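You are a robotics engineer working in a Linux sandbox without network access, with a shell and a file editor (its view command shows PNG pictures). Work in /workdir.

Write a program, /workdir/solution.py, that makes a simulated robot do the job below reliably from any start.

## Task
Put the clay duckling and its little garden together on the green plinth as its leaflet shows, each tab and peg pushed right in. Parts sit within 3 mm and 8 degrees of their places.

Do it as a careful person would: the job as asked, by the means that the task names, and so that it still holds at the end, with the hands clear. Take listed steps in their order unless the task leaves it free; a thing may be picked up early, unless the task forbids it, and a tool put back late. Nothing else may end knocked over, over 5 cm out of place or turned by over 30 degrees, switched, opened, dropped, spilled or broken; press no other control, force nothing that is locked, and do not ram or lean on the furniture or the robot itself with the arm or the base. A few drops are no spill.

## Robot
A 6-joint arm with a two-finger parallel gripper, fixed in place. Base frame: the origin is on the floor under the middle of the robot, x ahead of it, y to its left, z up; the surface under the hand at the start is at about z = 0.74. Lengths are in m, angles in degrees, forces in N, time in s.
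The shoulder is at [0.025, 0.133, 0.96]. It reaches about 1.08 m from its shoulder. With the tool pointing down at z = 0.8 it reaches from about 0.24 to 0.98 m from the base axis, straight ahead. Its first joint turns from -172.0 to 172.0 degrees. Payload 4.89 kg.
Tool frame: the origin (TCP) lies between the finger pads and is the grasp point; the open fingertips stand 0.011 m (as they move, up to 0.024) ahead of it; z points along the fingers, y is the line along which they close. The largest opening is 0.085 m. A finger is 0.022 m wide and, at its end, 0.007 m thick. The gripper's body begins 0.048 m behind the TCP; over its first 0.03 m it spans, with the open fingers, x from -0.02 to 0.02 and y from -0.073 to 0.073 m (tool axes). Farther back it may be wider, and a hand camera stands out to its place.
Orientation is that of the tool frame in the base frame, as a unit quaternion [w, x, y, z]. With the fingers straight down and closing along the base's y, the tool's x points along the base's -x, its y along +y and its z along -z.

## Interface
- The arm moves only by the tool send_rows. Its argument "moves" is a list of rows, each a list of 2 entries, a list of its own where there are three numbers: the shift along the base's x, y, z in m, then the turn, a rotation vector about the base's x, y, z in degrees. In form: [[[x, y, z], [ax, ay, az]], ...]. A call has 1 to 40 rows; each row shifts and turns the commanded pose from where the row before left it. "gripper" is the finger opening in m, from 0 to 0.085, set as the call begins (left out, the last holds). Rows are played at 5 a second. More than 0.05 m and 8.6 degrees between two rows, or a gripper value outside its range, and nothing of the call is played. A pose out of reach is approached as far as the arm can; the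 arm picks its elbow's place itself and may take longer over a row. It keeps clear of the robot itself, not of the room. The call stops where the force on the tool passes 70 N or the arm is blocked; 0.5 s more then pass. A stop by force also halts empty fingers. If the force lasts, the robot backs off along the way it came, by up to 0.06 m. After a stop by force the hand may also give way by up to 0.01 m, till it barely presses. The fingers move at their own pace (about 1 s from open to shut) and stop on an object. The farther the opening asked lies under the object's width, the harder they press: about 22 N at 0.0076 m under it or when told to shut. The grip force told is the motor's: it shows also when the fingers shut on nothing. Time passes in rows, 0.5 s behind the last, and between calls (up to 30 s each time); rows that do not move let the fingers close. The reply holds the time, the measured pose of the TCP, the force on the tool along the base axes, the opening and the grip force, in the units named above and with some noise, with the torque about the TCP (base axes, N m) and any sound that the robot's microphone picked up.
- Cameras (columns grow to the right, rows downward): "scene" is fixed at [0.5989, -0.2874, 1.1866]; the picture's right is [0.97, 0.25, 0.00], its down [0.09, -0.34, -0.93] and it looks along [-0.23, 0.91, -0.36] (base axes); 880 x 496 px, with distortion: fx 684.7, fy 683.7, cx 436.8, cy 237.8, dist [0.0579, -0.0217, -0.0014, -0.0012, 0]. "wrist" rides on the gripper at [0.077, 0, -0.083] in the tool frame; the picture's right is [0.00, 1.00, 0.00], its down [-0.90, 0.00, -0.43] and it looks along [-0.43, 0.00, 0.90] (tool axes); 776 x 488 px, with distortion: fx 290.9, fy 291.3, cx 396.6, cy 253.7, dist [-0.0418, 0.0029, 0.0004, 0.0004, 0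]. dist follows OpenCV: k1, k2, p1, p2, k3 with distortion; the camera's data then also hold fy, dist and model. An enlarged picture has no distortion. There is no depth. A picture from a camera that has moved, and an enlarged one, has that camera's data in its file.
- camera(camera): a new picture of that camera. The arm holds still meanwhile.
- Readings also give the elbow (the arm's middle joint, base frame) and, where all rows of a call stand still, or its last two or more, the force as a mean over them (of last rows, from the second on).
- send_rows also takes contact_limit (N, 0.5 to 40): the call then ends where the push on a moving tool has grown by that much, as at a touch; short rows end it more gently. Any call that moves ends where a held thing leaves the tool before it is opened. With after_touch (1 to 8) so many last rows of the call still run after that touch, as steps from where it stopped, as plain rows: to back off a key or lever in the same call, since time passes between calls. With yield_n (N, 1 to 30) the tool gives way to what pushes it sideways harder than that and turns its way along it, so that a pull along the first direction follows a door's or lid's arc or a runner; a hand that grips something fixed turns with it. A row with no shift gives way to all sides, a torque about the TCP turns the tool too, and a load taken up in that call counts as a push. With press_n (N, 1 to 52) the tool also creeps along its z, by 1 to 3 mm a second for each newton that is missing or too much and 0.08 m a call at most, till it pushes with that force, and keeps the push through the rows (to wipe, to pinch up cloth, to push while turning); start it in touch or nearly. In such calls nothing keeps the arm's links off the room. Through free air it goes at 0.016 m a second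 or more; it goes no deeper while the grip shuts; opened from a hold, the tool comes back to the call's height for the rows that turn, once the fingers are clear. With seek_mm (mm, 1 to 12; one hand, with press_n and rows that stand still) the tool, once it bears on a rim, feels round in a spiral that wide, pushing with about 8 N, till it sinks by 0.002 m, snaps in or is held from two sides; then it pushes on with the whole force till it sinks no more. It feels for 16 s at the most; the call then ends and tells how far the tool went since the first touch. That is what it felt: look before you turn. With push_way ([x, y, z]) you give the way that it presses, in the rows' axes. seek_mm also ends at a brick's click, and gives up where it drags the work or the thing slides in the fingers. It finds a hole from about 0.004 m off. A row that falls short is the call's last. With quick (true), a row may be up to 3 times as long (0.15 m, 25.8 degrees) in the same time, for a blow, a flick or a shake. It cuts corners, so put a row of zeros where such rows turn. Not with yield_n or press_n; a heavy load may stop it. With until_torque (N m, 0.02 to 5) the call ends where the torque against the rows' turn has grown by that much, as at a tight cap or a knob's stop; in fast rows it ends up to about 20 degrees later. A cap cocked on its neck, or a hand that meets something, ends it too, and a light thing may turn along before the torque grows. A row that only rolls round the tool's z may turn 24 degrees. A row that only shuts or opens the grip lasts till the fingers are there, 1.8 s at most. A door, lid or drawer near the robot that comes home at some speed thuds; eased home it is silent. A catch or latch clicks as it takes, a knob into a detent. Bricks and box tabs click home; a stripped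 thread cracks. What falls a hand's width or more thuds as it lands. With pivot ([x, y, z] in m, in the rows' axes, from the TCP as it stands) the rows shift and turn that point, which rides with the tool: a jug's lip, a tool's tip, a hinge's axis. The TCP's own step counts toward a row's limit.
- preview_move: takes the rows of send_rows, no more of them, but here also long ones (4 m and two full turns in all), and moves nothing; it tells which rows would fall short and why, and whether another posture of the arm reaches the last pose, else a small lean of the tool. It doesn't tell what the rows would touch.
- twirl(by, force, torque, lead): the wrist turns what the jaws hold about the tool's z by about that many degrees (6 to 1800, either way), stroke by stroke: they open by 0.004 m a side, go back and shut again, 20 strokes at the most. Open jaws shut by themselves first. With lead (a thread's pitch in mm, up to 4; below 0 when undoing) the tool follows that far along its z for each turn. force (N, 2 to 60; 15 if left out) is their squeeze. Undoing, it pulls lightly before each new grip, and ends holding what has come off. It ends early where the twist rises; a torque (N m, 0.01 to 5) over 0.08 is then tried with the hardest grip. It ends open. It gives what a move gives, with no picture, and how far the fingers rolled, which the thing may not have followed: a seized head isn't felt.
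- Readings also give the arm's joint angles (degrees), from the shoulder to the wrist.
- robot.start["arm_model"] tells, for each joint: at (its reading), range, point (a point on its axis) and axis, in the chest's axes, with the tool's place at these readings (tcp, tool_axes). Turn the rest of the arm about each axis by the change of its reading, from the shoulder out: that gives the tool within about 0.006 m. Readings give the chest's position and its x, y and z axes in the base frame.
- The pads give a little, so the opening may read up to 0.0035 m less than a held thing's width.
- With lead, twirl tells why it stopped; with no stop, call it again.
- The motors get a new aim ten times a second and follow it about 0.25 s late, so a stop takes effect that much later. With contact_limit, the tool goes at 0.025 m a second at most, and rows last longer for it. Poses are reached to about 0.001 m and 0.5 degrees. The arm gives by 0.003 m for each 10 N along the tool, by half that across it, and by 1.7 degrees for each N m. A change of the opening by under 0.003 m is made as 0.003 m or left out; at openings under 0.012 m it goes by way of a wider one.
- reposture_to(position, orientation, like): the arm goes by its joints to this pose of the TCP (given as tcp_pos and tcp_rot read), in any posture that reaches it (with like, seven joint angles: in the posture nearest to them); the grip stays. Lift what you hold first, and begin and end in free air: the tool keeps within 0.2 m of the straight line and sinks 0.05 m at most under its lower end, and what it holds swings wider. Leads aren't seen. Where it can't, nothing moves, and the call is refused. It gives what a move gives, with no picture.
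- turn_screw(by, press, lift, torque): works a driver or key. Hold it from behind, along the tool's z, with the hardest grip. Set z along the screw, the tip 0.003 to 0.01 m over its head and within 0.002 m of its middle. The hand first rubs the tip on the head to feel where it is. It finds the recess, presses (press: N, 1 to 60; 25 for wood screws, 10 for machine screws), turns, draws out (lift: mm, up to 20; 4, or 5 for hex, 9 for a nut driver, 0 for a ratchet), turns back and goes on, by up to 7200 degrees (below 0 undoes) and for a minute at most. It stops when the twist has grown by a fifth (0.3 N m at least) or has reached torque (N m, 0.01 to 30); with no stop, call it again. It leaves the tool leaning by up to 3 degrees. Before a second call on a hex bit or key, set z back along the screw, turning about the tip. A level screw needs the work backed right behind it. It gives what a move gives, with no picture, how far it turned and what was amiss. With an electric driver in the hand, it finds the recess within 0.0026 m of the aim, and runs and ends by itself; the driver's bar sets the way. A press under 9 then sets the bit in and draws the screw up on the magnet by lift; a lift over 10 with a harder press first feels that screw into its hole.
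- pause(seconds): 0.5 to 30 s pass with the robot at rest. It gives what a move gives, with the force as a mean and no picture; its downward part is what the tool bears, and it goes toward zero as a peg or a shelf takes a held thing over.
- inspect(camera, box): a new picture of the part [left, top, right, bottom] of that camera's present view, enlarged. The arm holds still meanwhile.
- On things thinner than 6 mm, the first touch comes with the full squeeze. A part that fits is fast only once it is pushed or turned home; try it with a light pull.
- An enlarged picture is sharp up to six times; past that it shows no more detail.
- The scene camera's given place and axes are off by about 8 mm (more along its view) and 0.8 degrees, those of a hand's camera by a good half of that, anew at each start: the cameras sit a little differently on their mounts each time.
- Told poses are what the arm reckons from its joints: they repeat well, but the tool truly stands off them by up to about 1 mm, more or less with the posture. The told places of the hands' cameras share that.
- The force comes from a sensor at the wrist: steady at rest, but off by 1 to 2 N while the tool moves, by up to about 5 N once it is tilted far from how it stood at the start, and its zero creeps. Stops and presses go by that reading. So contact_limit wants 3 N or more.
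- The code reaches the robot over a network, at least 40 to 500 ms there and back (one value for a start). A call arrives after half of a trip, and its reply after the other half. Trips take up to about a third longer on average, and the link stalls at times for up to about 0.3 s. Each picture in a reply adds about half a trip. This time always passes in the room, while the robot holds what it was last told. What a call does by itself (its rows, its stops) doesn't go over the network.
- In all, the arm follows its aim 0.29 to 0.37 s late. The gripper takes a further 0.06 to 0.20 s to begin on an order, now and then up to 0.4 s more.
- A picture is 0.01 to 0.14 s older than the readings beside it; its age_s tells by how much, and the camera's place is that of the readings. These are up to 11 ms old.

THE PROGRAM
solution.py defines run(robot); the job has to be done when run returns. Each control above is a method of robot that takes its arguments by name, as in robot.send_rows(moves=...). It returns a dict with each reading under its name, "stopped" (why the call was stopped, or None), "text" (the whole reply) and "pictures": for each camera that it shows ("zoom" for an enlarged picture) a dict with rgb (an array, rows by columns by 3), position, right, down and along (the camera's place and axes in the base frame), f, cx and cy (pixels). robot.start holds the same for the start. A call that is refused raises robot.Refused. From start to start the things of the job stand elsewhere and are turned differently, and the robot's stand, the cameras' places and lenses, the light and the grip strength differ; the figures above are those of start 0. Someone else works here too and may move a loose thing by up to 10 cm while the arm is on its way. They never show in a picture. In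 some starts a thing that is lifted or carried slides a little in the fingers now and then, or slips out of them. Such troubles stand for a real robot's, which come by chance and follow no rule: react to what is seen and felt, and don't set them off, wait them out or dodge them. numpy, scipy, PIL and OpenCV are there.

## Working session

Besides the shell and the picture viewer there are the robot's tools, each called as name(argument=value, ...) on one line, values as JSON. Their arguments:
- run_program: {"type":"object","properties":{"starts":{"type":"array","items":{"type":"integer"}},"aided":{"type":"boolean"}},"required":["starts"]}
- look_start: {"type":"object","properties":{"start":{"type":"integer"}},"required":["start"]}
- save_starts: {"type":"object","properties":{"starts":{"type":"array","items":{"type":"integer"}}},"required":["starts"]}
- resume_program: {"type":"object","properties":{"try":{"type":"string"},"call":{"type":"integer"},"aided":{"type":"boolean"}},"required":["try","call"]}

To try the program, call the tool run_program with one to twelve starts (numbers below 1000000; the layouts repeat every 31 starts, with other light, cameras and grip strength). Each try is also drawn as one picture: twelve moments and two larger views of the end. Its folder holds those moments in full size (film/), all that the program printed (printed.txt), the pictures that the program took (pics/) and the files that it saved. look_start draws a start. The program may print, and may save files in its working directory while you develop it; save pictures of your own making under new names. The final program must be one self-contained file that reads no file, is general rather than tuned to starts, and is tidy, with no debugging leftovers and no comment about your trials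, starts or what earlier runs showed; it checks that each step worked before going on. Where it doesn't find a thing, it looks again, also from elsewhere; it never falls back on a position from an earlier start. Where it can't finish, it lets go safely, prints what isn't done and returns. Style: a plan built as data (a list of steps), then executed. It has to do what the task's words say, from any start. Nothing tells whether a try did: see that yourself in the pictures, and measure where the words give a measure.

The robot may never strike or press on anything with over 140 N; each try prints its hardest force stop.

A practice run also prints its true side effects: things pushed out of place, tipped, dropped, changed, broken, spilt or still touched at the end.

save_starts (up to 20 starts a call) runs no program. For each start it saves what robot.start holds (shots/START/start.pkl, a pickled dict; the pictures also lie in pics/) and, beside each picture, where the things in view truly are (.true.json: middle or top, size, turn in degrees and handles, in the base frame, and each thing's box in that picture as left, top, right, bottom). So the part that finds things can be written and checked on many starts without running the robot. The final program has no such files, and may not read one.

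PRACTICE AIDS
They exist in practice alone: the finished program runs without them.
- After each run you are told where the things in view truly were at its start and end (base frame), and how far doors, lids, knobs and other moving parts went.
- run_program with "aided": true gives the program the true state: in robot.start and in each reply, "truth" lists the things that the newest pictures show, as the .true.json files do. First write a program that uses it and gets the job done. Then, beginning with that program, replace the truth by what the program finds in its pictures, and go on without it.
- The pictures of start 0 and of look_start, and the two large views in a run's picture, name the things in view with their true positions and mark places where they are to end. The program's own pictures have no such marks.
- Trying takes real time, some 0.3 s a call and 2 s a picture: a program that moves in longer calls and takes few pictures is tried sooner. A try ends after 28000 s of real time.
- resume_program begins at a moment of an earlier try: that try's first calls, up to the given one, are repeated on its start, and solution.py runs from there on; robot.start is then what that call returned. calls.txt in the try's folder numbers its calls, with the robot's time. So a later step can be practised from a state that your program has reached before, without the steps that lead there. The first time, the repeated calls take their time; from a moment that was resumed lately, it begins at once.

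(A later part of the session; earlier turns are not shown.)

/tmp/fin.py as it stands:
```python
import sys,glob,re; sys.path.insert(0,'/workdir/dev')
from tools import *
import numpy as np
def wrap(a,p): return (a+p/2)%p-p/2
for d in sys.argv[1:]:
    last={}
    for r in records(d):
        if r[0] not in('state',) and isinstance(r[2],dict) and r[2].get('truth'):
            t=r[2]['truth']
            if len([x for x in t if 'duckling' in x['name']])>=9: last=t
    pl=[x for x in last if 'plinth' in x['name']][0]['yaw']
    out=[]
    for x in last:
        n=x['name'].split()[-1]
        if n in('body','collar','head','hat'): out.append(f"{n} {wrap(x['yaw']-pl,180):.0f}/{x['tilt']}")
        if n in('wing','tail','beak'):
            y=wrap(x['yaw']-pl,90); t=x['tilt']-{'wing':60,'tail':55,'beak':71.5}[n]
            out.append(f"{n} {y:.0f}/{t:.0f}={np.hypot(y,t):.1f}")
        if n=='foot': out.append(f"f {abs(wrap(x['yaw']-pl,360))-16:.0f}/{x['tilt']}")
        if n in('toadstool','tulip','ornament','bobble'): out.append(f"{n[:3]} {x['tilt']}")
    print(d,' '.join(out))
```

run_program(starts=[2252,2254,2255,2257,2259,2243,2244,2256,2258,2251,2253,2237], aided=true)

```text
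start 2252: the program ran to its end; ended at 1458 s after 735 calls; force stops 0; side effects: none; picture: runs/035_start2252/film.png
truly, at the start (base frame, m): green plinth middle [0.521, 0.564, 0.802], turned -45.0 degrees; duckling foot middle [0.438, 0.881, 0.748], turned -38.0 degrees; duckling foot middle [0.21, 0.501, 0.748], turned -152.0 degrees; clay toadstool middle [0.397, 0.542, 0.762], turned 123.0 degrees; clay tulip middle [0.286, 0.49, 0.747], turned 66.0 degrees; egg ornament middle [0.467, 0.428, 0.76], turned 140.0 degrees; duckling body middle [0.644, 0.599, 0.763], turned -29.0 degrees; duckling wing middle [0.182, 0.681, 0.746], turned 14.0 degrees; duckling wing middle [0.275, 0.795, 0.746], turned -176.0 degrees; duckling tail middle [0.702, 0.549, 0.746], turned -160.0 degrees; bow collar middle [0.413, 0.377, 0.745], turned -29.0 degrees; duckling head middle [0.44, 0.503, 0.758], turned 42.0 degrees; duckling beak middle [0.211, 0.733, 0.745], turned 150.0 degrees; duckling hat middle [0.571, 0.357, 0.751], turned -97.0 degrees; hat bobble middle [0.543, 0.705, 0.752], turned 110.0 degrees; carousel bunny middle [0.693, 0.237, 0.786], turned -45.0 degrees
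truly, at the end (base frame, m): green plinth middle [0.521, 0.564, 0.802], turned -45.0 degrees; duckling foot middle [0.488, 0.556, 0.762], turned -61.0 degrees; duckling foot middle [0.513, 0.531, 0.762], turned -29.0 degrees; clay toadstool middle [0.46, 0.582, 0.773], turned -37.0 degrees; clay tulip middle [0.592, 0.553, 0.778], turned -114.0 degrees; egg ornament middle [0.54, 0.503, 0.77], turned -140.0 degrees; duckling body middle [0.528, 0.57, 0.785], turned -45.0 degrees; duckling wing middle [0.506, 0.594, 0.801], turned -137.0 degrees; duckling wing middle [0.551, 0.548, 0.801], turned 47.0 degrees; duckling tail middle [0.548, 0.59, 0.802], turned 135.0 degrees; bow collar middle [0.526, 0.569, 0.813], turned -45.0 degrees; duckling head middle [0.528, 0.571, 0.836], turned -45.0 degrees; duckling beak middle [0.51, 0.553, 0.836], turned -45.0 degrees; duckling hat middle [0.528, 0.571, 0.865], turned 135.0 degrees; hat bobble middle [0.527, 0.571, 0.881], turned -133.0 degrees; carousel bunny middle [0.693, 0.237, 0.786], turned -45.0 degrees

start 2254: the program ran to its end; ended at 1793 s after 875 calls; force stops 0; side effects: none; picture: runs/035_start2254/film.png
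truly, at the start (base frame, m): green plinth middle [0.357, 0.554, 0.802], turned 43.0 degrees; duckling foot middle [0.233, 0.398, 0.748], turned -4.0 degrees; duckling foot middle [0.231, 0.88, 0.748], turned -69.0 degrees; clay toadstool middle [0.264, 0.73, 0.762], turned -48.0 degrees; clay tulip middle [0.306, 0.836, 0.747], turned -127.0 degrees; egg ornament middle [0.503, 0.514, 0.76], turned 97.0 degrees; duckling body middle [0.61, 0.406, 0.763], turned 140.0 degrees; duckling wing middle [0.112, 0.612, 0.746], turned 82.0 degrees; duckling wing middle [0.121, 0.75, 0.746], turned 133.0 degrees; duckling tail middle [0.074, 0.487, 0.746], turned 0.0 degrees; bow collar middle [0.519, 0.435, 0.745], turned -147.0 degrees; duckling head middle [0.435, 0.355, 0.758], turned 14.0 degrees; duckling beak middle [0.372, 0.339, 0.745], turned -32.0 degrees; duckling hat middle [0.197, 0.477, 0.751], turned -142.0 degrees; hat bobble middle [0.103, 0.791, 0.752], turned 51.0 degrees; slotted drying block middle [0.192, 0.673, 0.75], turned -45.0 degrees
truly, at the end (base frame, m): green plinth middle [0.342, 0.533, 0.802], turned 45.0 degrees; duckling foot middle [0.35, 0.5, 0.762], turned 29.0 degrees; duckling foot middle [0.375, 0.525, 0.762], turned 61.0 degrees; clay toadstool middle [0.323, 0.472, 0.773], turned -148.0 degrees; clay tulip middle [0.354, 0.604, 0.778], turned -93.0 degrees; egg ornament middle [0.403, 0.551, 0.77], turned -60.0 degrees; duckling body middle [0.335, 0.54, 0.785], turned 43.0 degrees; duckling wing middle [0.312, 0.518, 0.801], turned -47.0 degrees; duckling wing middle [0.359, 0.562, 0.801], turned 133.0 degrees; duckling tail middle [0.316, 0.56, 0.802], turned -137.0 degrees; bow collar middle [0.337, 0.538, 0.813],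 turned 45.0 degrees; duckling head middle [0.335, 0.54, 0.836], turned 45.0 degrees; duckling beak middle [0.353, 0.523, 0.836], turned 46.0 degrees; duckling hat middle [0.335, 0.54, 0.865], turned -136.0 degrees; hat bobble middle [0.335, 0.541, 0.881], turned -155.0 degrees; carousel bunny middle [0.552, 0.237, 0.786], turned -45.0 degrees

start 2255: the program ran to its end; ended at 1800 s after 904 calls; force stops 0; side effects: none; picture: runs/035_start2255/film.png
truly, at the start (base frame, m): green plinth middle [0.479, 0.439, 0.802], turned -44.0 degrees; duckling foot middle [0.274, 0.431, 0.748], turned -58.0 degrees; duckling foot middle [0.217, 0.405, 0.748], turned -116.0 degrees; clay toadstool middle [0.541, 0.526, 0.762], turned -176.0 degrees; clay tulip middle [0.413, 0.783, 0.747], turned 100.0 degrees; egg ornament middle [0.437, 0.357, 0.76], turned 42.0 degrees; duckling body middle [0.519, 0.242, 0.763], turned -35.0 degrees; duckling wing middle [0.484, 0.561, 0.746], turned 169.0 degrees; duckling wing middle [0.416, 0.277, 0.746], turned -100.0 degrees; duckling tail middle [0.111, 0.529, 0.746], turned 171.0 degrees; bow collar middle [0.344, 0.327, 0.745], turned 11.0 degrees; duckling head middle [0.716, 0.354, 0.758], turned 159.0 degrees; duckling beak middle [0.612, 0.322, 0.745], turned -25.0 degrees; duckling hat middle [0.667, 0.447, 0.751], turned -143.0 degrees; hat bobble middle [0.531, 0.311, 0.752], turned -107.0 degrees; carousel turtle middle [0.698, 0.167, 0.786], turned -45.0 degrees
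truly, at the end (base frame, m): green plinth middle [0.479, 0.439, 0.802], turned -44.0 degrees; duckling foot middle [0.446, 0.431, 0.762], turned -60.0 degrees; duckling foot middle [0.472, 0.407, 0.762], turned -29.0 degrees; clay toadstool middle [0.418, 0.457, 0.773], turned 96.0 degrees; clay tulip middle [0.55, 0.429, 0.778], turned -139.0 degrees; egg ornament middle [0.498, 0.378, 0.77], turned -58.0 degrees; duckling body middle [0.486, 0.446, 0.785], turned -45.0 degrees; duckling wing middle [0.463, 0.469, 0.801], turned 44.0 degrees; duckling wing middle [0.509, 0.423, 0.801], turned 45.0 degrees; duckling tail middle [0.505, 0.466, 0.802], turned 135.0 degrees; bow collar middle [0.484, 0.444, 0.813], turned -44.0 degrees; duckling head middle [0.486, 0.447, 0.836], turned -44.0 degrees; duckling beak middle [0.469, 0.429, 0.836], turned -44.0 degrees; duckling hat middle [0.486, 0.447, 0.865], turned 136.0 degrees; hat bobble middle [0.486, 0.447, 0.881], turned 112.0 degrees; carousel bunny middle [0.658, 0.131, 0.786], turned -45.0 degrees

start 2257: the program ran to its end; ended at 2126 s after 1131 calls; force stops 0; side effects: none; picture: runs/035_start2257/film.png
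truly, at the start (base frame, m): green plinth middle [0.396, 0.46, 0.802], turned 59.0 degrees; duckling foot middle [0.139, 0.684, 0.748], turned 151.0 degrees; duckling foot middle [0.116, 0.465, 0.748], turned -31.0 degrees; clay tulip middle [0.48, 0.595, 0.747], turned 158.0 degrees; egg ornament middle [0.213, 0.776, 0.76], turned -163.0 degrees; duckling body middle [0.614, 0.318, 0.763], turned -15.0 degrees; duckling wing middle [0.15, 0.412, 0.747], turned 68.0 degrees; duckling wing middle [0.232, 0.342, 0.747], turned -130.0 degrees; duckling tail middle [0.162, 0.553, 0.746], turned 44.0 degrees; bow collar middle [0.511, 0.593, 0.745], turned 27.0 degrees; duckling head middle [0.504, 0.338, 0.758], turned 122.0 degrees; duckling beak middle [0.196, 0.731, 0.745], turned -55.0 degrees; duckling hat middle [0.528, 0.417, 0.751], turned 48.0 degrees; hat bobble middle [0.25, 0.803, 0.752], turned -44.0 degrees; carousel bunny middle [0.623, 0.166, 0.786], turned -45.0 degrees; carousel turtle middle [0.663, 0.202, 0.786], turned -45.0 degrees
truly, at the end (base frame, m): green plinth middle [0.395, 0.46, 0.802], turned 59.0 degrees; duckling foot middle [0.429, 0.46, 0.762], turned 75.0 degrees; duckling foot middle [0.411, 0.43, 0.762], turned 43.0 degrees; clay toadstool middle [0.393, 0.397, 0.773], turned -175.0 degrees; clay tulip middle [0.39, 0.531, 0.778], turned 34.0 degrees; egg ornament middle [0.451, 0.493, 0.77], turned -42.0 degrees; duckling body middle [0.387, 0.465, 0.785], turned 60.0 degrees; duckling wing middle [0.403, 0.494, 0.801], turned 152.0 degrees; duckling wing middle [0.371, 0.437, 0.801], turned -30.0 degrees; duckling tail middle [0.363, 0.48, 0.802], turned -120.0 degrees; bow collar middle [0.389, 0.464, 0.813], turned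 59.0 degrees; duckling head middle [0.387, 0.465, 0.836], turned 59.0 degrees; duckling beak middle [0.408, 0.453, 0.836], turned 59.0 degrees; duckling hat middle [0.387, 0.465, 0.865], turned 58.0 degrees; hat bobble middle [0.387, 0.465, 0.881], turned 99.0 degrees; carousel bunny middle [0.623, 0.166, 0.786], turned -45.0 degrees

start 2259: the program ran to its end; ended at 1566 s after 835 calls; force stops 0; side effects: none; picture: runs/035_start2259/film.png
truly, at the start (base frame, m): green plinth middle [0.522, 0.508, 0.802], turned -45.0 degrees; duckling foot middle [0.397, 0.487, 0.748], turned 100.0 degrees; duckling foot middle [0.59, 0.411, 0.748], turned -171.0 degrees; clay toadstool middle [0.161, 0.502, 0.762], turned 89.0 degrees; clay tulip middle [0.629, 0.555, 0.747], turned -88.0 degrees; egg ornament middle [0.462, 0.85, 0.76], turned 142.0 degrees; duckling body middle [0.698, 0.401, 0.763], turned 29.0 degrees; duckling wing middle [0.384, 0.649, 0.746], turned 54.0 degrees; duckling wing middle [0.329, 0.426, 0.746], turned 41.0 degrees; duckling tail middle [0.579, 0.609, 0.746], turned -26.0 degrees; bow collar middle [0.687, 0.273, 0.745], turned -45.0 degrees; duckling head middle [0.491, 0.291, 0.758], turned 98.0 degrees; duckling beak middle [0.302, 0.488, 0.745], turned -27.0 degrees; duckling hat middle [0.465, 0.405, 0.751], turned -126.0 degrees; hat bobble middle [0.61, 0.349, 0.752], turned -54.0 degrees; carousel bunny middle [0.693, 0.167, 0.786], turned -45.0 degrees
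truly, at the end (base frame, m): green plinth middle [0.522, 0.508, 0.802], turned -45.0 degrees; duckling foot middle [0.514, 0.475, 0.762], turned -29.0 degrees; duckling foot middle [0.489, 0.5, 0.762], turned -61.0 degrees; clay toadstool middle [0.461, 0.526, 0.773], turned -143.0 degrees; clay tulip middle [0.593, 0.497, 0.778], turned -147.0 degrees; egg ornament middle [0.54, 0.448, 0.77], turned -171.0 degrees; duckling body middle [0.529, 0.515, 0.785], turned -45.0 degrees; duckling wing middle [0.552, 0.492, 0.801], turned -135.0 degrees; duckling wing middle [0.506, 0.538, 0.801], turned -135.0 degrees; duckling tail middle [0.549, 0.535, 0.802], turned 135.0 degrees; bow collar middle [0.527, 0.514, 0.813], turned -45.0 degrees; duckling head middle [0.529, 0.515, 0.836], turned -45.0 degrees; duckling beak middle [0.512, 0.498, 0.836], turned -45.0 degrees; duckling hat middle [0.529, 0.515, 0.865], turned 135.0 degrees; hat bobble middle [0.529, 0.515, 0.881], turned 81.0 degrees; carousel bunny middle [0.693, 0.167, 0.786], turned -45.0 degrees

start 2243: the program ran to its end; ended at 1819 s after 863 calls; force stops 0; side effects: none; picture: runs/035_start2243/film.png
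truly, at the start (base frame, m): green plinth middle [0.475, 0.546, 0.802], turned 46.0 degrees; duckling foot middle [0.29, 0.575, 0.748], turned 107.0 degrees; duckling foot middle [0.419, 0.92, 0.748], turned 135.0 degrees; clay toadstool middle [0.232, 0.823, 0.762], turned 161.0 degrees; clay tulip middle [0.481, 0.693, 0.747], turned 129.0 degrees; egg ornament middle [0.359, 0.491, 0.76], turned -11.0 degrees; duckling body middle [0.662, 0.413, 0.763], turned 28.0 degrees; duckling wing middle [0.196, 0.625, 0.747], turned -159.0 degrees; duckling wing middle [0.561, 0.716, 0.746], turned -43.0 degrees; duckling tail middle [0.166, 0.746, 0.747], turned 146.0 degrees; bow collar middle [0.675, 0.531, 0.745], turned -65.0 degrees; duckling head middle [0.628, 0.583, 0.758], turned 134.0 degrees; duckling beak middle [0.578, 0.637, 0.745], turned -15.0 degrees; duckling hat middle [0.458, 0.344, 0.751], turned -17.0 degrees; hat bobble middle [0.298, 0.893, 0.752], turned 116.0 degrees; slotted drying block middle [0.298, 0.709, 0.75], turned -45.0 degrees
truly, at the end (base frame, m): green plinth middle [0.475, 0.546, 0.802], turned 46.0 degrees; duckling foot middle [0.484, 0.514, 0.762], turned 30.0 degrees; duckling foot middle [0.508, 0.539, 0.762], turned 61.0 degrees; clay toadstool middle [0.458, 0.484, 0.773], turned 139.0 degrees; clay tulip middle [0.485, 0.617, 0.778], turned -152.0 degrees; egg ornament middle [0.536, 0.566, 0.77], turned -14.0 degrees; duckling body middle [0.469, 0.553, 0.785], turned 46.0 degrees; duckling wing middle [0.446, 0.53, 0.801], turned -46.0 degrees; duckling wing middle [0.491, 0.576, 0.801], turned 136.0 degrees; duckling tail middle [0.449, 0.572, 0.802], turned -134.0 degrees; bow collar middle [0.47, 0.551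, 0.813], turned 46.0 degrees; duckling head middle [0.468, 0.553, 0.836], turned 46.0 degrees; duckling beak middle [0.486, 0.536, 0.836], turned 46.0 degrees; duckling hat middle [0.468, 0.553, 0.865], turned -134.0 degrees; hat bobble middle [0.468, 0.553, 0.881], turned -121.0 degrees; carousel bunny middle [0.658, 0.272, 0.786], turned -45.0 degrees

start 2244: the program ran to its end; ended at 1447 s after 772 calls; force stops 0; side effects: none; picture: runs/035_start2244/film.png
truly, at the start (base frame, m): green plinth middle [0.472, 0.559, 0.802], turned 117.0 degrees; duckling foot middle [0.29, 0.908, 0.748], turned 156.0 degrees; duckling foot middle [0.283, 0.5, 0.748], turned 108.0 degrees; clay toadstool middle [0.559, 0.758, 0.762], turned 88.0 degrees; clay tulip middle [0.143, 0.732, 0.747], turned -109.0 degrees; egg ornament middle [0.513, 0.706, 0.76], turned 39.0 degrees; duckling body middle [0.728, 0.461, 0.763], turned -120.0 degrees; duckling wing middle [0.331, 0.867, 0.747], turned 63.0 degrees; duckling wing middle [0.565, 0.654, 0.746], turned -61.0 degrees; duckling tail middle [0.238, 0.842, 0.746], turned 9.0 degrees; bow collar middle [0.602, 0.398, 0.745], turned 119.0 degrees; duckling head middle [0.63, 0.695, 0.758], turned -34.0 degrees; duckling beak middle [0.651, 0.601, 0.745], turned -84.0 degrees; duckling hat middle [0.457, 0.369, 0.751], turned 58.0 degrees; hat bobble middle [0.397, 0.933, 0.752], turned -110.0 degrees; carousel bunny middle [0.693, 0.308, 0.786], turned -45.0 degrees
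truly, at the end (base frame, m): green plinth middle [0.472, 0.56, 0.802], turned 117.0 degrees; duckling foot middle [0.49, 0.588, 0.762], turned 133.0 degrees; duckling foot middle [0.506, 0.557, 0.762], turned 101.0 degrees; clay toadstool middle [0.524, 0.523, 0.773], turned -54.0 degrees; clay tulip middle [0.408, 0.592, 0.778], turned 167.0 degrees; egg ornament middle [0.473, 0.623, 0.77], turned 79.0 degrees; duckling body middle [0.463, 0.555, 0.785], turned 117.0 degrees; duckling wing middle [0.478, 0.527, 0.801], turned -153.0 degrees; duckling wing middle [0.449, 0.584, 0.801], turned -153.0 degrees; duckling tail middle [0.439, 0.543, 0.802], turned -63.0 degrees; bow collar middle [0.466, 0.556, 0.813], turned 117.0 degrees; duckling head middle [0.463, 0.555, 0.836], turned 117.0 degrees; duckling beak middle [0.485, 0.566, 0.836], turned 117.0 degrees; duckling hat middle [0.463, 0.555, 0.865], turned -63.0 degrees; hat bobble middle [0.464, 0.556, 0.881], turned 102.0 degrees; carousel bunny middle [0.693, 0.308, 0.786], turned -45.0 degrees

start 2256: the program ran to its end; ended at 2245 s after 944 calls; force stops 0; side effects: none; picture: runs/035_start2256/film.png
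truly, at the start (base frame, m): green plinth middle [0.586, 0.582, 0.802], turned -52.0 degrees; duckling foot middle [0.295, 0.785, 0.748], turned -120.0 degrees; duckling foot middle [0.395, 0.841, 0.748], turned -120.0 degrees; clay toadstool middle [0.501, 0.775, 0.762], turned 153.0 degrees; clay tulip middle [0.633, 0.714, 0.747], turned 179.0 degrees; egg ornament middle [0.449, 0.535, 0.76], turned -45.0 degrees; duckling body middle [0.582, 0.415, 0.763], turned 59.0 degrees; duckling wing middle [0.437, 0.899, 0.746], turned -88.0 degrees; duckling wing middle [0.307, 0.624, 0.746], turned 83.0 degrees; duckling tail middle [0.72, 0.537, 0.746], turned -35.0 degrees; bow collar middle [0.397, 0.605, 0.745], turned -120.0 degrees; duckling head middle [0.722, 0.671, 0.758], turned -126.0 degrees; duckling beak middle [0.829, 0.482, 0.745], turned -180.0 degrees; duckling hat middle [0.762, 0.442, 0.751], turned 86.0 degrees; hat bobble middle [0.499, 0.916, 0.752], turned 57.0 degrees
truly, at the end (base frame, m): green plinth middle [0.586, 0.582, 0.802], turned -52.0 degrees; duckling foot middle [0.553, 0.579, 0.762], turned -68.0 degrees; duckling foot middle [0.575, 0.551, 0.762], turned -36.0 degrees; clay toadstool middle [0.528, 0.608, 0.773], turned 83.0 degrees; clay tulip middle [0.655, 0.562, 0.778], turned -179.0 degrees; egg ornament middle [0.597, 0.519, 0.77], turned 118.0 degrees; duckling body middle [0.594, 0.588, 0.785], turned -53.0 degrees; duckling wing middle [0.575, 0.615, 0.802], turned -145.0 degrees; duckling wing middle [0.614, 0.562, 0.801], turned 37.0 degrees; duckling tail middle [0.616, 0.605, 0.802], turned 127.0 degrees; bow collar middle [0.592, 0.587, 0.813], turned -53.0 degrees; duckling head middle [0.594, 0.589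, 0.836], turned -53.0 degrees; duckling beak middle [0.574, 0.574, 0.836], turned -52.0 degrees; duckling hat middle [0.594, 0.588, 0.865], turned 129.0 degrees; hat bobble middle [0.594, 0.589, 0.88], turned -49.0 degrees; carousel bunny middle [0.8, 0.272, 0.786], turned -45.0 degrees

start 2258: the program ran to its end; ended at 1698 s after 813 calls; force stops 0; side effects: none; picture: runs/035_start2258/film.png
truly, at the start (base frame, m): green plinth middle [0.473, 0.599, 0.802], turned -47.0 degrees; duckling foot middle [0.252, 0.844, 0.748], turned -118.0 degrees; duckling foot middle [0.328, 0.415, 0.748], turned 29.0 degrees; clay toadstool middle [0.208, 0.559, 0.762], turned -85.0 degrees; clay tulip middle [0.512, 0.717, 0.747], turned 134.0 degrees; egg ornament middle [0.349, 0.576, 0.76], turned -159.0 degrees; duckling body middle [0.623, 0.526, 0.763], turned -55.0 degrees; duckling wing middle [0.466, 0.799, 0.746], turned 47.0 degrees; duckling wing middle [0.586, 0.658, 0.746], turned 78.0 degrees; duckling tail middle [0.446, 0.364, 0.746], turned 150.0 degrees; bow collar middle [0.735, 0.459, 0.745], turned -94.0 degrees; duckling head middle [0.669, 0.59, 0.758], turned -124.0 degrees; duckling beak middle [0.463, 0.468, 0.745], turned 26.0 degrees; duckling hat middle [0.545, 0.48, 0.751], turned 14.0 degrees; hat bobble middle [0.4, 0.477, 0.752], turned -36.0 degrees; slotted drying block middle [0.298, 0.709, 0.75], turned -45.0 degrees
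truly, at the end (base frame, m): green plinth middle [0.473, 0.599, 0.802], turned -47.0 degrees; duckling foot middle [0.464, 0.567, 0.762], turned -31.0 degrees; duckling foot middle [0.44, 0.593, 0.762], turned -63.0 degrees; clay toadstool middle [0.413, 0.62, 0.773], turned -152.0 degrees; clay tulip middle [0.543, 0.586, 0.778], turned 5.0 degrees; egg ornament middle [0.489, 0.538, 0.77], turned 148.0 degrees; duckling body middle [0.481, 0.606, 0.785], turned -48.0 degrees; duckling wing middle [0.459, 0.63, 0.801], turned -139.0 degrees; duckling wing middle [0.502, 0.582, 0.801], turned 41.0 degrees; duckling tail middle [0.501, 0.624, 0.802], turned 132.0 degrees; bow collar middle [0.479, 0.604, 0.813], turned -47.0 degrees; duckling head middle [0.48, 0.606, 0.836], turned -47.0 degrees; duckling beak middle [0.462, 0.59, 0.836], turned -47.0 degrees; duckling hat middle [0.48, 0.606, 0.865], turned 133.0 degrees; hat bobble middle [0.481, 0.605, 0.881], turned 47.0 degrees; carousel bunny middle [0.658, 0.272, 0.786], turned -45.0 degrees

start 2251: the program ran to its end; ended at 1377 s after 711 calls; force stops 0; side effects: none; picture: runs/035_start2251/film.png
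truly, at the start (base frame, m): green plinth middle [0.053, -0.7, 0.802], turned -7.0 degrees; duckling foot middle [0.175, -0.607, 0.748], turned 70.0 degrees; duckling foot middle [0.413, -0.858, 0.748], turned 85.0 degrees; clay toadstool middle [0.22, -0.522, 0.762], turned 107.0 degrees; clay tulip middle [0.131, -0.526, 0.747], turned 70.0 degrees; egg ornament middle [0.166, -0.717, 0.76], turned 17.0 degrees; duckling body middle [0.043, -0.827, 0.763], turned 49.0 degrees; duckling wing middle [0.311, -0.559, 0.747], turned 154.0 degrees; duckling wing middle [0.436, -0.683, 0.746], turned -3.0 degrees; duckling tail middle [0.217, -0.86, 0.746], turned -155.0 degrees; bow collar middle [-0.101, -0.66, 0.745], turned -152.0 degrees; duckling head middle [-0.174, -0.779, 0.758], turned -41.0 degrees; duckling beak middle [0.422, -0.756, 0.745], turned 39.0 degrees; duckling hat middle [-0.173, -0.634, 0.751], turned -169.0 degrees; hat bobble middle [0.16, -0.837, 0.752], turned 126.0 degrees
truly, at the end (base frame, m): green plinth middle [0.053, -0.7, 0.802], turned -7.0 degrees; duckling foot middle [0.032, -0.726, 0.762], turned -23.0 degrees; duckling foot middle [0.068, -0.731, 0.762], turned 9.0 degrees; clay toadstool middle [-0.006, -0.723, 0.773], turned -37.0 degrees; clay tulip middle [0.116, -0.666, 0.778], turned -137.0 degrees; egg ornament middle [0.105, -0.737, 0.77], turned 151.0 degrees; duckling body middle [0.055, -0.69, 0.785], turned -7.0 degrees; duckling wing middle [0.087, -0.694, 0.801], turned 83.0 degrees; duckling wing middle [0.023, -0.686, 0.801], turned 82.0 degrees; duckling tail middle [0.058, -0.663, 0.802], turned 173.0 degrees; bow collar middle [0.055, -0.693, 0.813], turned -7.0 degrees; duckling head middle [0.054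, -0.69, 0.836], turned -8.0 degrees; duckling beak middle [0.051, -0.715, 0.836], turned -8.0 degrees; duckling hat middle [0.055, -0.69, 0.865], turned 173.0 degrees; hat bobble middle [0.055, -0.69, 0.881], turned 162.0 degrees; slotted drying block middle [0.29, -0.663, 0.75], turned -179.0 degrees

start 2253: the program ran to its end; ended at 1868 s after 866 calls; force stops 0; side effects: none; picture: runs/035_start2253/film.png
truly, at the start (base frame, m): green plinth middle [0.711, 0.182, 0.802], turned -90.0 degrees; duckling foot middle [0.543, 0.056, 0.748], turned -127.0 degrees; duckling foot middle [0.57, 0.135, 0.748], turned -166.0 degrees; clay toadstool middle [0.785, 0.346, 0.762], turned 85.0 degrees; clay tulip middle [0.946, 0.503, 0.747], turned -95.0 degrees; egg ornament middle [0.512, 0.295, 0.76], turned -154.0 degrees; duckling body middle [0.784, -0.04, 0.763], turned -179.0 degrees; duckling wing middle [0.594, 0.554, 0.747], turned 108.0 degrees; duckling wing middle [0.701, 0.032, 0.746], turned -99.0 degrees; duckling tail middle [0.85, 0.543, 0.746], turned -82.0 degrees; bow collar middle [0.566, 0.224, 0.745], turned 145.0 degrees; duckling head middle [0.817, 0.096, 0.758], turned 160.0 degrees; duckling beak middle [0.629, 0.023, 0.745], turned -107.0 degrees; duckling hat middle [0.629, -0.048, 0.751], turned 6.0 degrees; hat bobble middle [0.799, 0.158, 0.752], turned -160.0 degrees; carousel bunny middle [0.608, -0.173, 0.786], turned -90.0 degrees
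truly, at the end (base frame, m): green plinth middle [0.711, 0.182, 0.802], turned -90.0 degrees; duckling foot middle [0.682, 0.199, 0.762], turned -106.0 degrees; duckling foot middle [0.682, 0.164, 0.762], turned -74.0 degrees; clay toadstool middle [0.68, 0.238, 0.773], turned 97.0 degrees; clay tulip middle [0.753, 0.124, 0.778], turned -101.0 degrees; egg ornament middle [0.68, 0.126, 0.77], turned 131.0 degrees; duckling body middle [0.721, 0.181, 0.785], turned -90.0 degrees; duckling wing middle [0.72, 0.214, 0.801], turned -180.0 degrees; duckling wing middle [0.72, 0.149, 0.801], turned -180.0 degrees; duckling tail middle [0.748, 0.181, 0.802], turned 90.0 degrees; bow collar middle [0.718, 0.182, 0.813], turned -90.0 degrees; duckling head middle [0.721, 0.182, 0.836], turned -90.0 degrees; duckling beak middle [0.696, 0.183, 0.836], turned -91.0 degrees; duckling hat middle [0.721, 0.182, 0.865], turned -89.0 degrees; hat bobble middle [0.72, 0.182, 0.881], turned -102.0 degrees; slotted drying block middle [0.662, 0.388, 0.75], turned -90.0 degrees

start 2237: the program ran to its end; ended at 1454 s after 792 calls; force stops 0; side effects: none; picture: runs/035_start2237/film.png
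truly, at the start (base frame, m): green plinth middle [0.524, 0.571, 0.802], turned -46.0 degrees; duckling foot middle [0.328, 0.504, 0.748], turned -137.0 degrees; duckling foot middle [0.403, 0.567, 0.748], turned 150.0 degrees; clay toadstool middle [0.285, 0.548, 0.762], turned -13.0 degrees; clay tulip middle [0.551, 0.688, 0.747], turned -162.0 degrees; egg ornament middle [0.136, 0.671, 0.76], turned 19.0 degrees; duckling body middle [0.38, 0.438, 0.763], turned 52.0 degrees; duckling wing middle [0.123, 0.697, 0.747], turned 118.0 degrees; duckling wing middle [0.403, 0.916, 0.747], turned 37.0 degrees; duckling tail middle [0.563, 0.366, 0.746], turned 37.0 degrees; bow collar middle [0.489, 0.461, 0.745], turned -108.0 degrees; duckling head middle [0.701, 0.546, 0.758], turned -78.0 degrees; duckling beak middle [0.215, 0.678, 0.745], turned 39.0 degrees; duckling hat middle [0.728, 0.401, 0.751], turned -102.0 degrees; hat bobble middle [0.66, 0.472, 0.752], turned -164.0 degrees; carousel bunny middle [0.693, 0.237, 0.786], turned -45.0 degrees
truly, at the end (base frame, m): green plinth middle [0.524, 0.571, 0.802], turned -46.0 degrees; duckling foot middle [0.492, 0.564, 0.762], turned -61.0 degrees; duckling foot middle [0.517, 0.539, 0.762], turned -31.0 degrees; clay toadstool middle [0.464, 0.591, 0.773], turned -16.0 degrees; clay tulip middle [0.595, 0.559, 0.778], turned -98.0 degrees; egg ornament middle [0.542, 0.51, 0.77], turned -35.0 degrees; duckling body middle [0.532, 0.578, 0.785], turned -46.0 degrees; duckling wing middle [0.509, 0.601, 0.801], turned -136.0 degrees; duckling wing middle [0.554, 0.555, 0.801], turned 44.0 degrees; duckling tail middle [0.552, 0.597, 0.802], turned 134.0 degrees; bow collar middle [0.53, 0.576, 0.813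], turned -46.0 degrees; duckling head middle [0.532, 0.578, 0.836], turned -46.0 degrees; duckling beak middle [0.514, 0.561, 0.836], turned -46.0 degrees; duckling hat middle [0.532, 0.578, 0.865], turned -46.0 degrees; hat bobble middle [0.532, 0.578, 0.88], turned -7.0 degrees; slotted drying block middle [0.319, 0.685, 0.75], turned -37.0 degrees
```

```bash
cd /workdir && for d in runs/035_*; do echo "== $d"; grep PRINT $d/log.txt | cut -c1-200; tail -2 $d/log.txt | cut -c1-80; done; python3 /tmp/e7.py 035 | tail -30; python3 /tmp/fin.py $(ls runs | grep ^035)
```

```text
== runs/035_start2237
PRINT tulip: the tulip cannot be set in as it is held
PRINT The duckling and its garden are built.
END ok
time 1454.0 wall {'inspect': 328.66695070266724, 'send_rows': 2324.891440153122}
== runs/035_start2243
PRINT right wing: the arm was stopped (stopped in row 24: the held thing left the tool)
PRINT right wing: the fingers missed the wing
PRINT right wing: the fingers missed the wing
PRINT The duckling and its garden are built.
END ok
time 1818.4 wall {'inspect': 421.0274646282196, 'send_rows': 2553.2338666915894}
== runs/035_start2244
PRINT left wing: the fingers missed the wing
PRINT left wing: the fingers missed the wing
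PRINT The duckling and its garden are built.
END ok
time 1446.4 wall {'inspect': 331.2780225276947, 'send_rows': 2228.8952078819275}
== runs/035_start2251
PRINT left wing: the arm was stopped (stopped in row 21: the held thing left the tool)
PRINT left wing: the fingers missed the wing
PRINT The duckling and its garden are built.
END ok
time 1376.4 wall {'inspect': 364.60534834861755, 'send_rows': 2272.722810268402}
== runs/035_start2252
PRINT The duckling and its garden are built.
END ok
time 1457.9 wall {'inspect': 387.68587493896484, 'send_rows': 2360.859979867935}
== runs/035_start2253
PRINT right wing: the fingers missed the wing
PRINT left wing: the fingers missed the wing
PRINT left wing: the fingers missed the wing
PRINT left wing: the fingers missed the wing
PRINT left wing: the fingers missed the wing
PRINT left wing: the fingers missed the wing
PRINT The duckling and its garden are built.
END ok
time 1867.4 wall {'inspect': 458.15462470054626, 'send_rows': 2734.352005004883}
== runs/035_start2254
PRINT left wing: the plinth is not where it was
PRINT left wing: the arm was stopped (stopped in row 1: the held thing left the tool)
PRINT left wing: the fingers missed the wing
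PRINT The duckling and its garden are built.
END ok
time 1792.9 wall {'inspect': 451.13606548309326, 'send_rows': 2804.6823647022247
== runs/035_start2255
PRINT body: the body is not where it was
PRINT right wing: the arm was stopped (stopped in row 3: the held thing left the tool)
PRINT right wing: the fingers missed the wing
PRINT right wing: the wing has turned in the fingers
PRINT The duckling and its garden are built.
END ok
time 1799.8 wall {'inspect': 400.97551226615906, 'send_rows': 2999.9264891147614
== runs/035_start2256
PRINT tulip: the fingers missed the tulip
PRINT left wing: the wing does not sit right
PRINT left wing: the wing does not sit right
PRINT left wing: the wing does not sit right
PRINT left wing: the wing does not sit right
PRINT left wing: the wing does not sit right
PRINT collar: the collar is not where it was
PRINT collar: no collar is to be seen
PRINT The duckling and its garden are built.
END ok
time 2243.9 wall {'inspect': 546.2308473587036, 'send_rows': 3106.5163135528564}
== runs/035_start2257
PRINT right wing: the arm was stopped (stopped in row 3: the held thing left the tool)
PRINT left wing: no wing is to be seen
PRINT left wing: the fingers met something beside the wing
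PRINT The duckling and its garden are built.
END ok
time 2125.7 wall {'inspect': 361.1192362308502, 'send_rows': 3293.903433084488} 
== runs/035_start2258
PRINT egg: the egg is not where it was
PRINT egg: no egg is to be seen
PRINT left wing: the fingers missed the wing
PRINT left wing: the arm was stopped (stopped in row 5: the held thing left the tool)
PRINT The duckling and its garden are built.
END ok
time 1697.6 wall {'inspect': 425.07538318634033, 'send_rows': 2461.14928650856} 
== runs/035_start2259
PRINT right wing: the fingers missed the wing
PRINT right wing: the fingers missed the wing
PRINT right wing: the arm was stopped (stopped in row 5: the held thing left the tool)
PRINT left wing: the fingers missed the wing
PRINT left wing: the fingers missed the wing
PRINT left wing: the wing has turned in the fingers
PRINT The duckling and its garden are built.
END ok
time 1565.7 wall {'inspect': 384.92950987815857, 'send_rows': 2351.950701236725}
035_start2237 f -1/1 f -1/0 toa 0 tul 0 orn 0 body 0/0 wing 0/4=4.0 wing 0/4=4.0 tail 0/4=4.0 collar 0/0 head 0/0 beak 0/4=4.5 hat 0/0 bob 1
035_start2243 f 0/1 f -1/0 toa 0 tul 0 orn 0 body 0/0 wing -2/4=4.5 wing 0/4=4.0 tail 0/4=4.0 collar 0/0 head 0/0 beak 0/4=4.5 hat 0/0 bob 2
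035_start2244 f 0/2 f 0/3 toa 0 tul 0 orn 0 body 0/0 wing 0/4=4.0 wing 0/4=4.0 tail 0/4=4.0 collar 0/0 head 0/0 beak 0/4=4.5 hat 0/0 bob 2
035_start2251 f 0/3 f 0/3 toa 0 tul 0 orn 0 body 0/0 wing 0/4=4.0 wing -1/4=4.1 tail 0/4=4.0 collar 0/0 head -1/0 beak -1/4=4.6 hat 0/0 bob 2
035_start2252 f 0/3 f 0/3 toa 0 tul 0 orn 0 body 0/0 wing -2/4=4.5 wing 2/4=4.5 tail 0/4=4.0 collar 0/0 head 0/0 beak 0/4=4.5 hat 0/0 bob 3
035_start2253 f 0/3 f 0/2 toa 0 tul 0 orn 0 body 0/0 wing 0/4=4.0 wing 0/4=4.0 tail 0/4=4.0 collar 0/0 head 0/0 beak -1/4=4.6 hat 1/0 bob 2
035_start2254 f 0/3 f 0/3 toa 0 tul 0 orn 0 body -2/0 wing -2/4=4.5 wing -2/4=4.5 tail -2/4=4.5 collar 0/0 head 0/0 beak 1/4=4.6 hat -1/0 bob 2
035_start2255 f 0/1 f -1/2 toa 0 tul 0 orn 0 body -1/0 wing -2/4=4.5 wing -1/4=4.1 tail -1/4=4.1 collar 0/0 head 0/0 beak 0/4=4.5 hat 0/0 bob 2
035_start2256 f 0/1 f 0/1 toa 0 tul 0 orn 0 body -1/0 wing -3/5=5.8 wing -1/4=4.1 tail -1/4=4.1 collar -1/0 head -1/0 beak 0/4=4.5 hat 1/0 bob 3
035_start2257 f 0/3 f 0/2 toa 0 tul 0 orn 0 body 1/0 wing 3/4=5.0 wing 1/4=4.1 tail 1/4=4.1 collar 0/0 head 0/0 beak 0/4=4.5 hat -1/0 bob 3
035_start2258 f 0/1 f 0/1 toa 0 tul 0 orn 0 body -1/0 wing -2/4=4.5 wing -2/4=4.5 tail -1/4=4.1 collar 0/0 head 0/0 beak 0/4=4.5 hat 0/0 bob 3
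035_start2259 f 0/3 f 0/3 toa 0 tul 0 orn 0 body 0/0 wing 0/4=4.0 wing 0/4=4.0 tail 0/4=4.0 collar 0/0 head 0/0 beak 0/4=4.5 hat 0/0 bob 2
```

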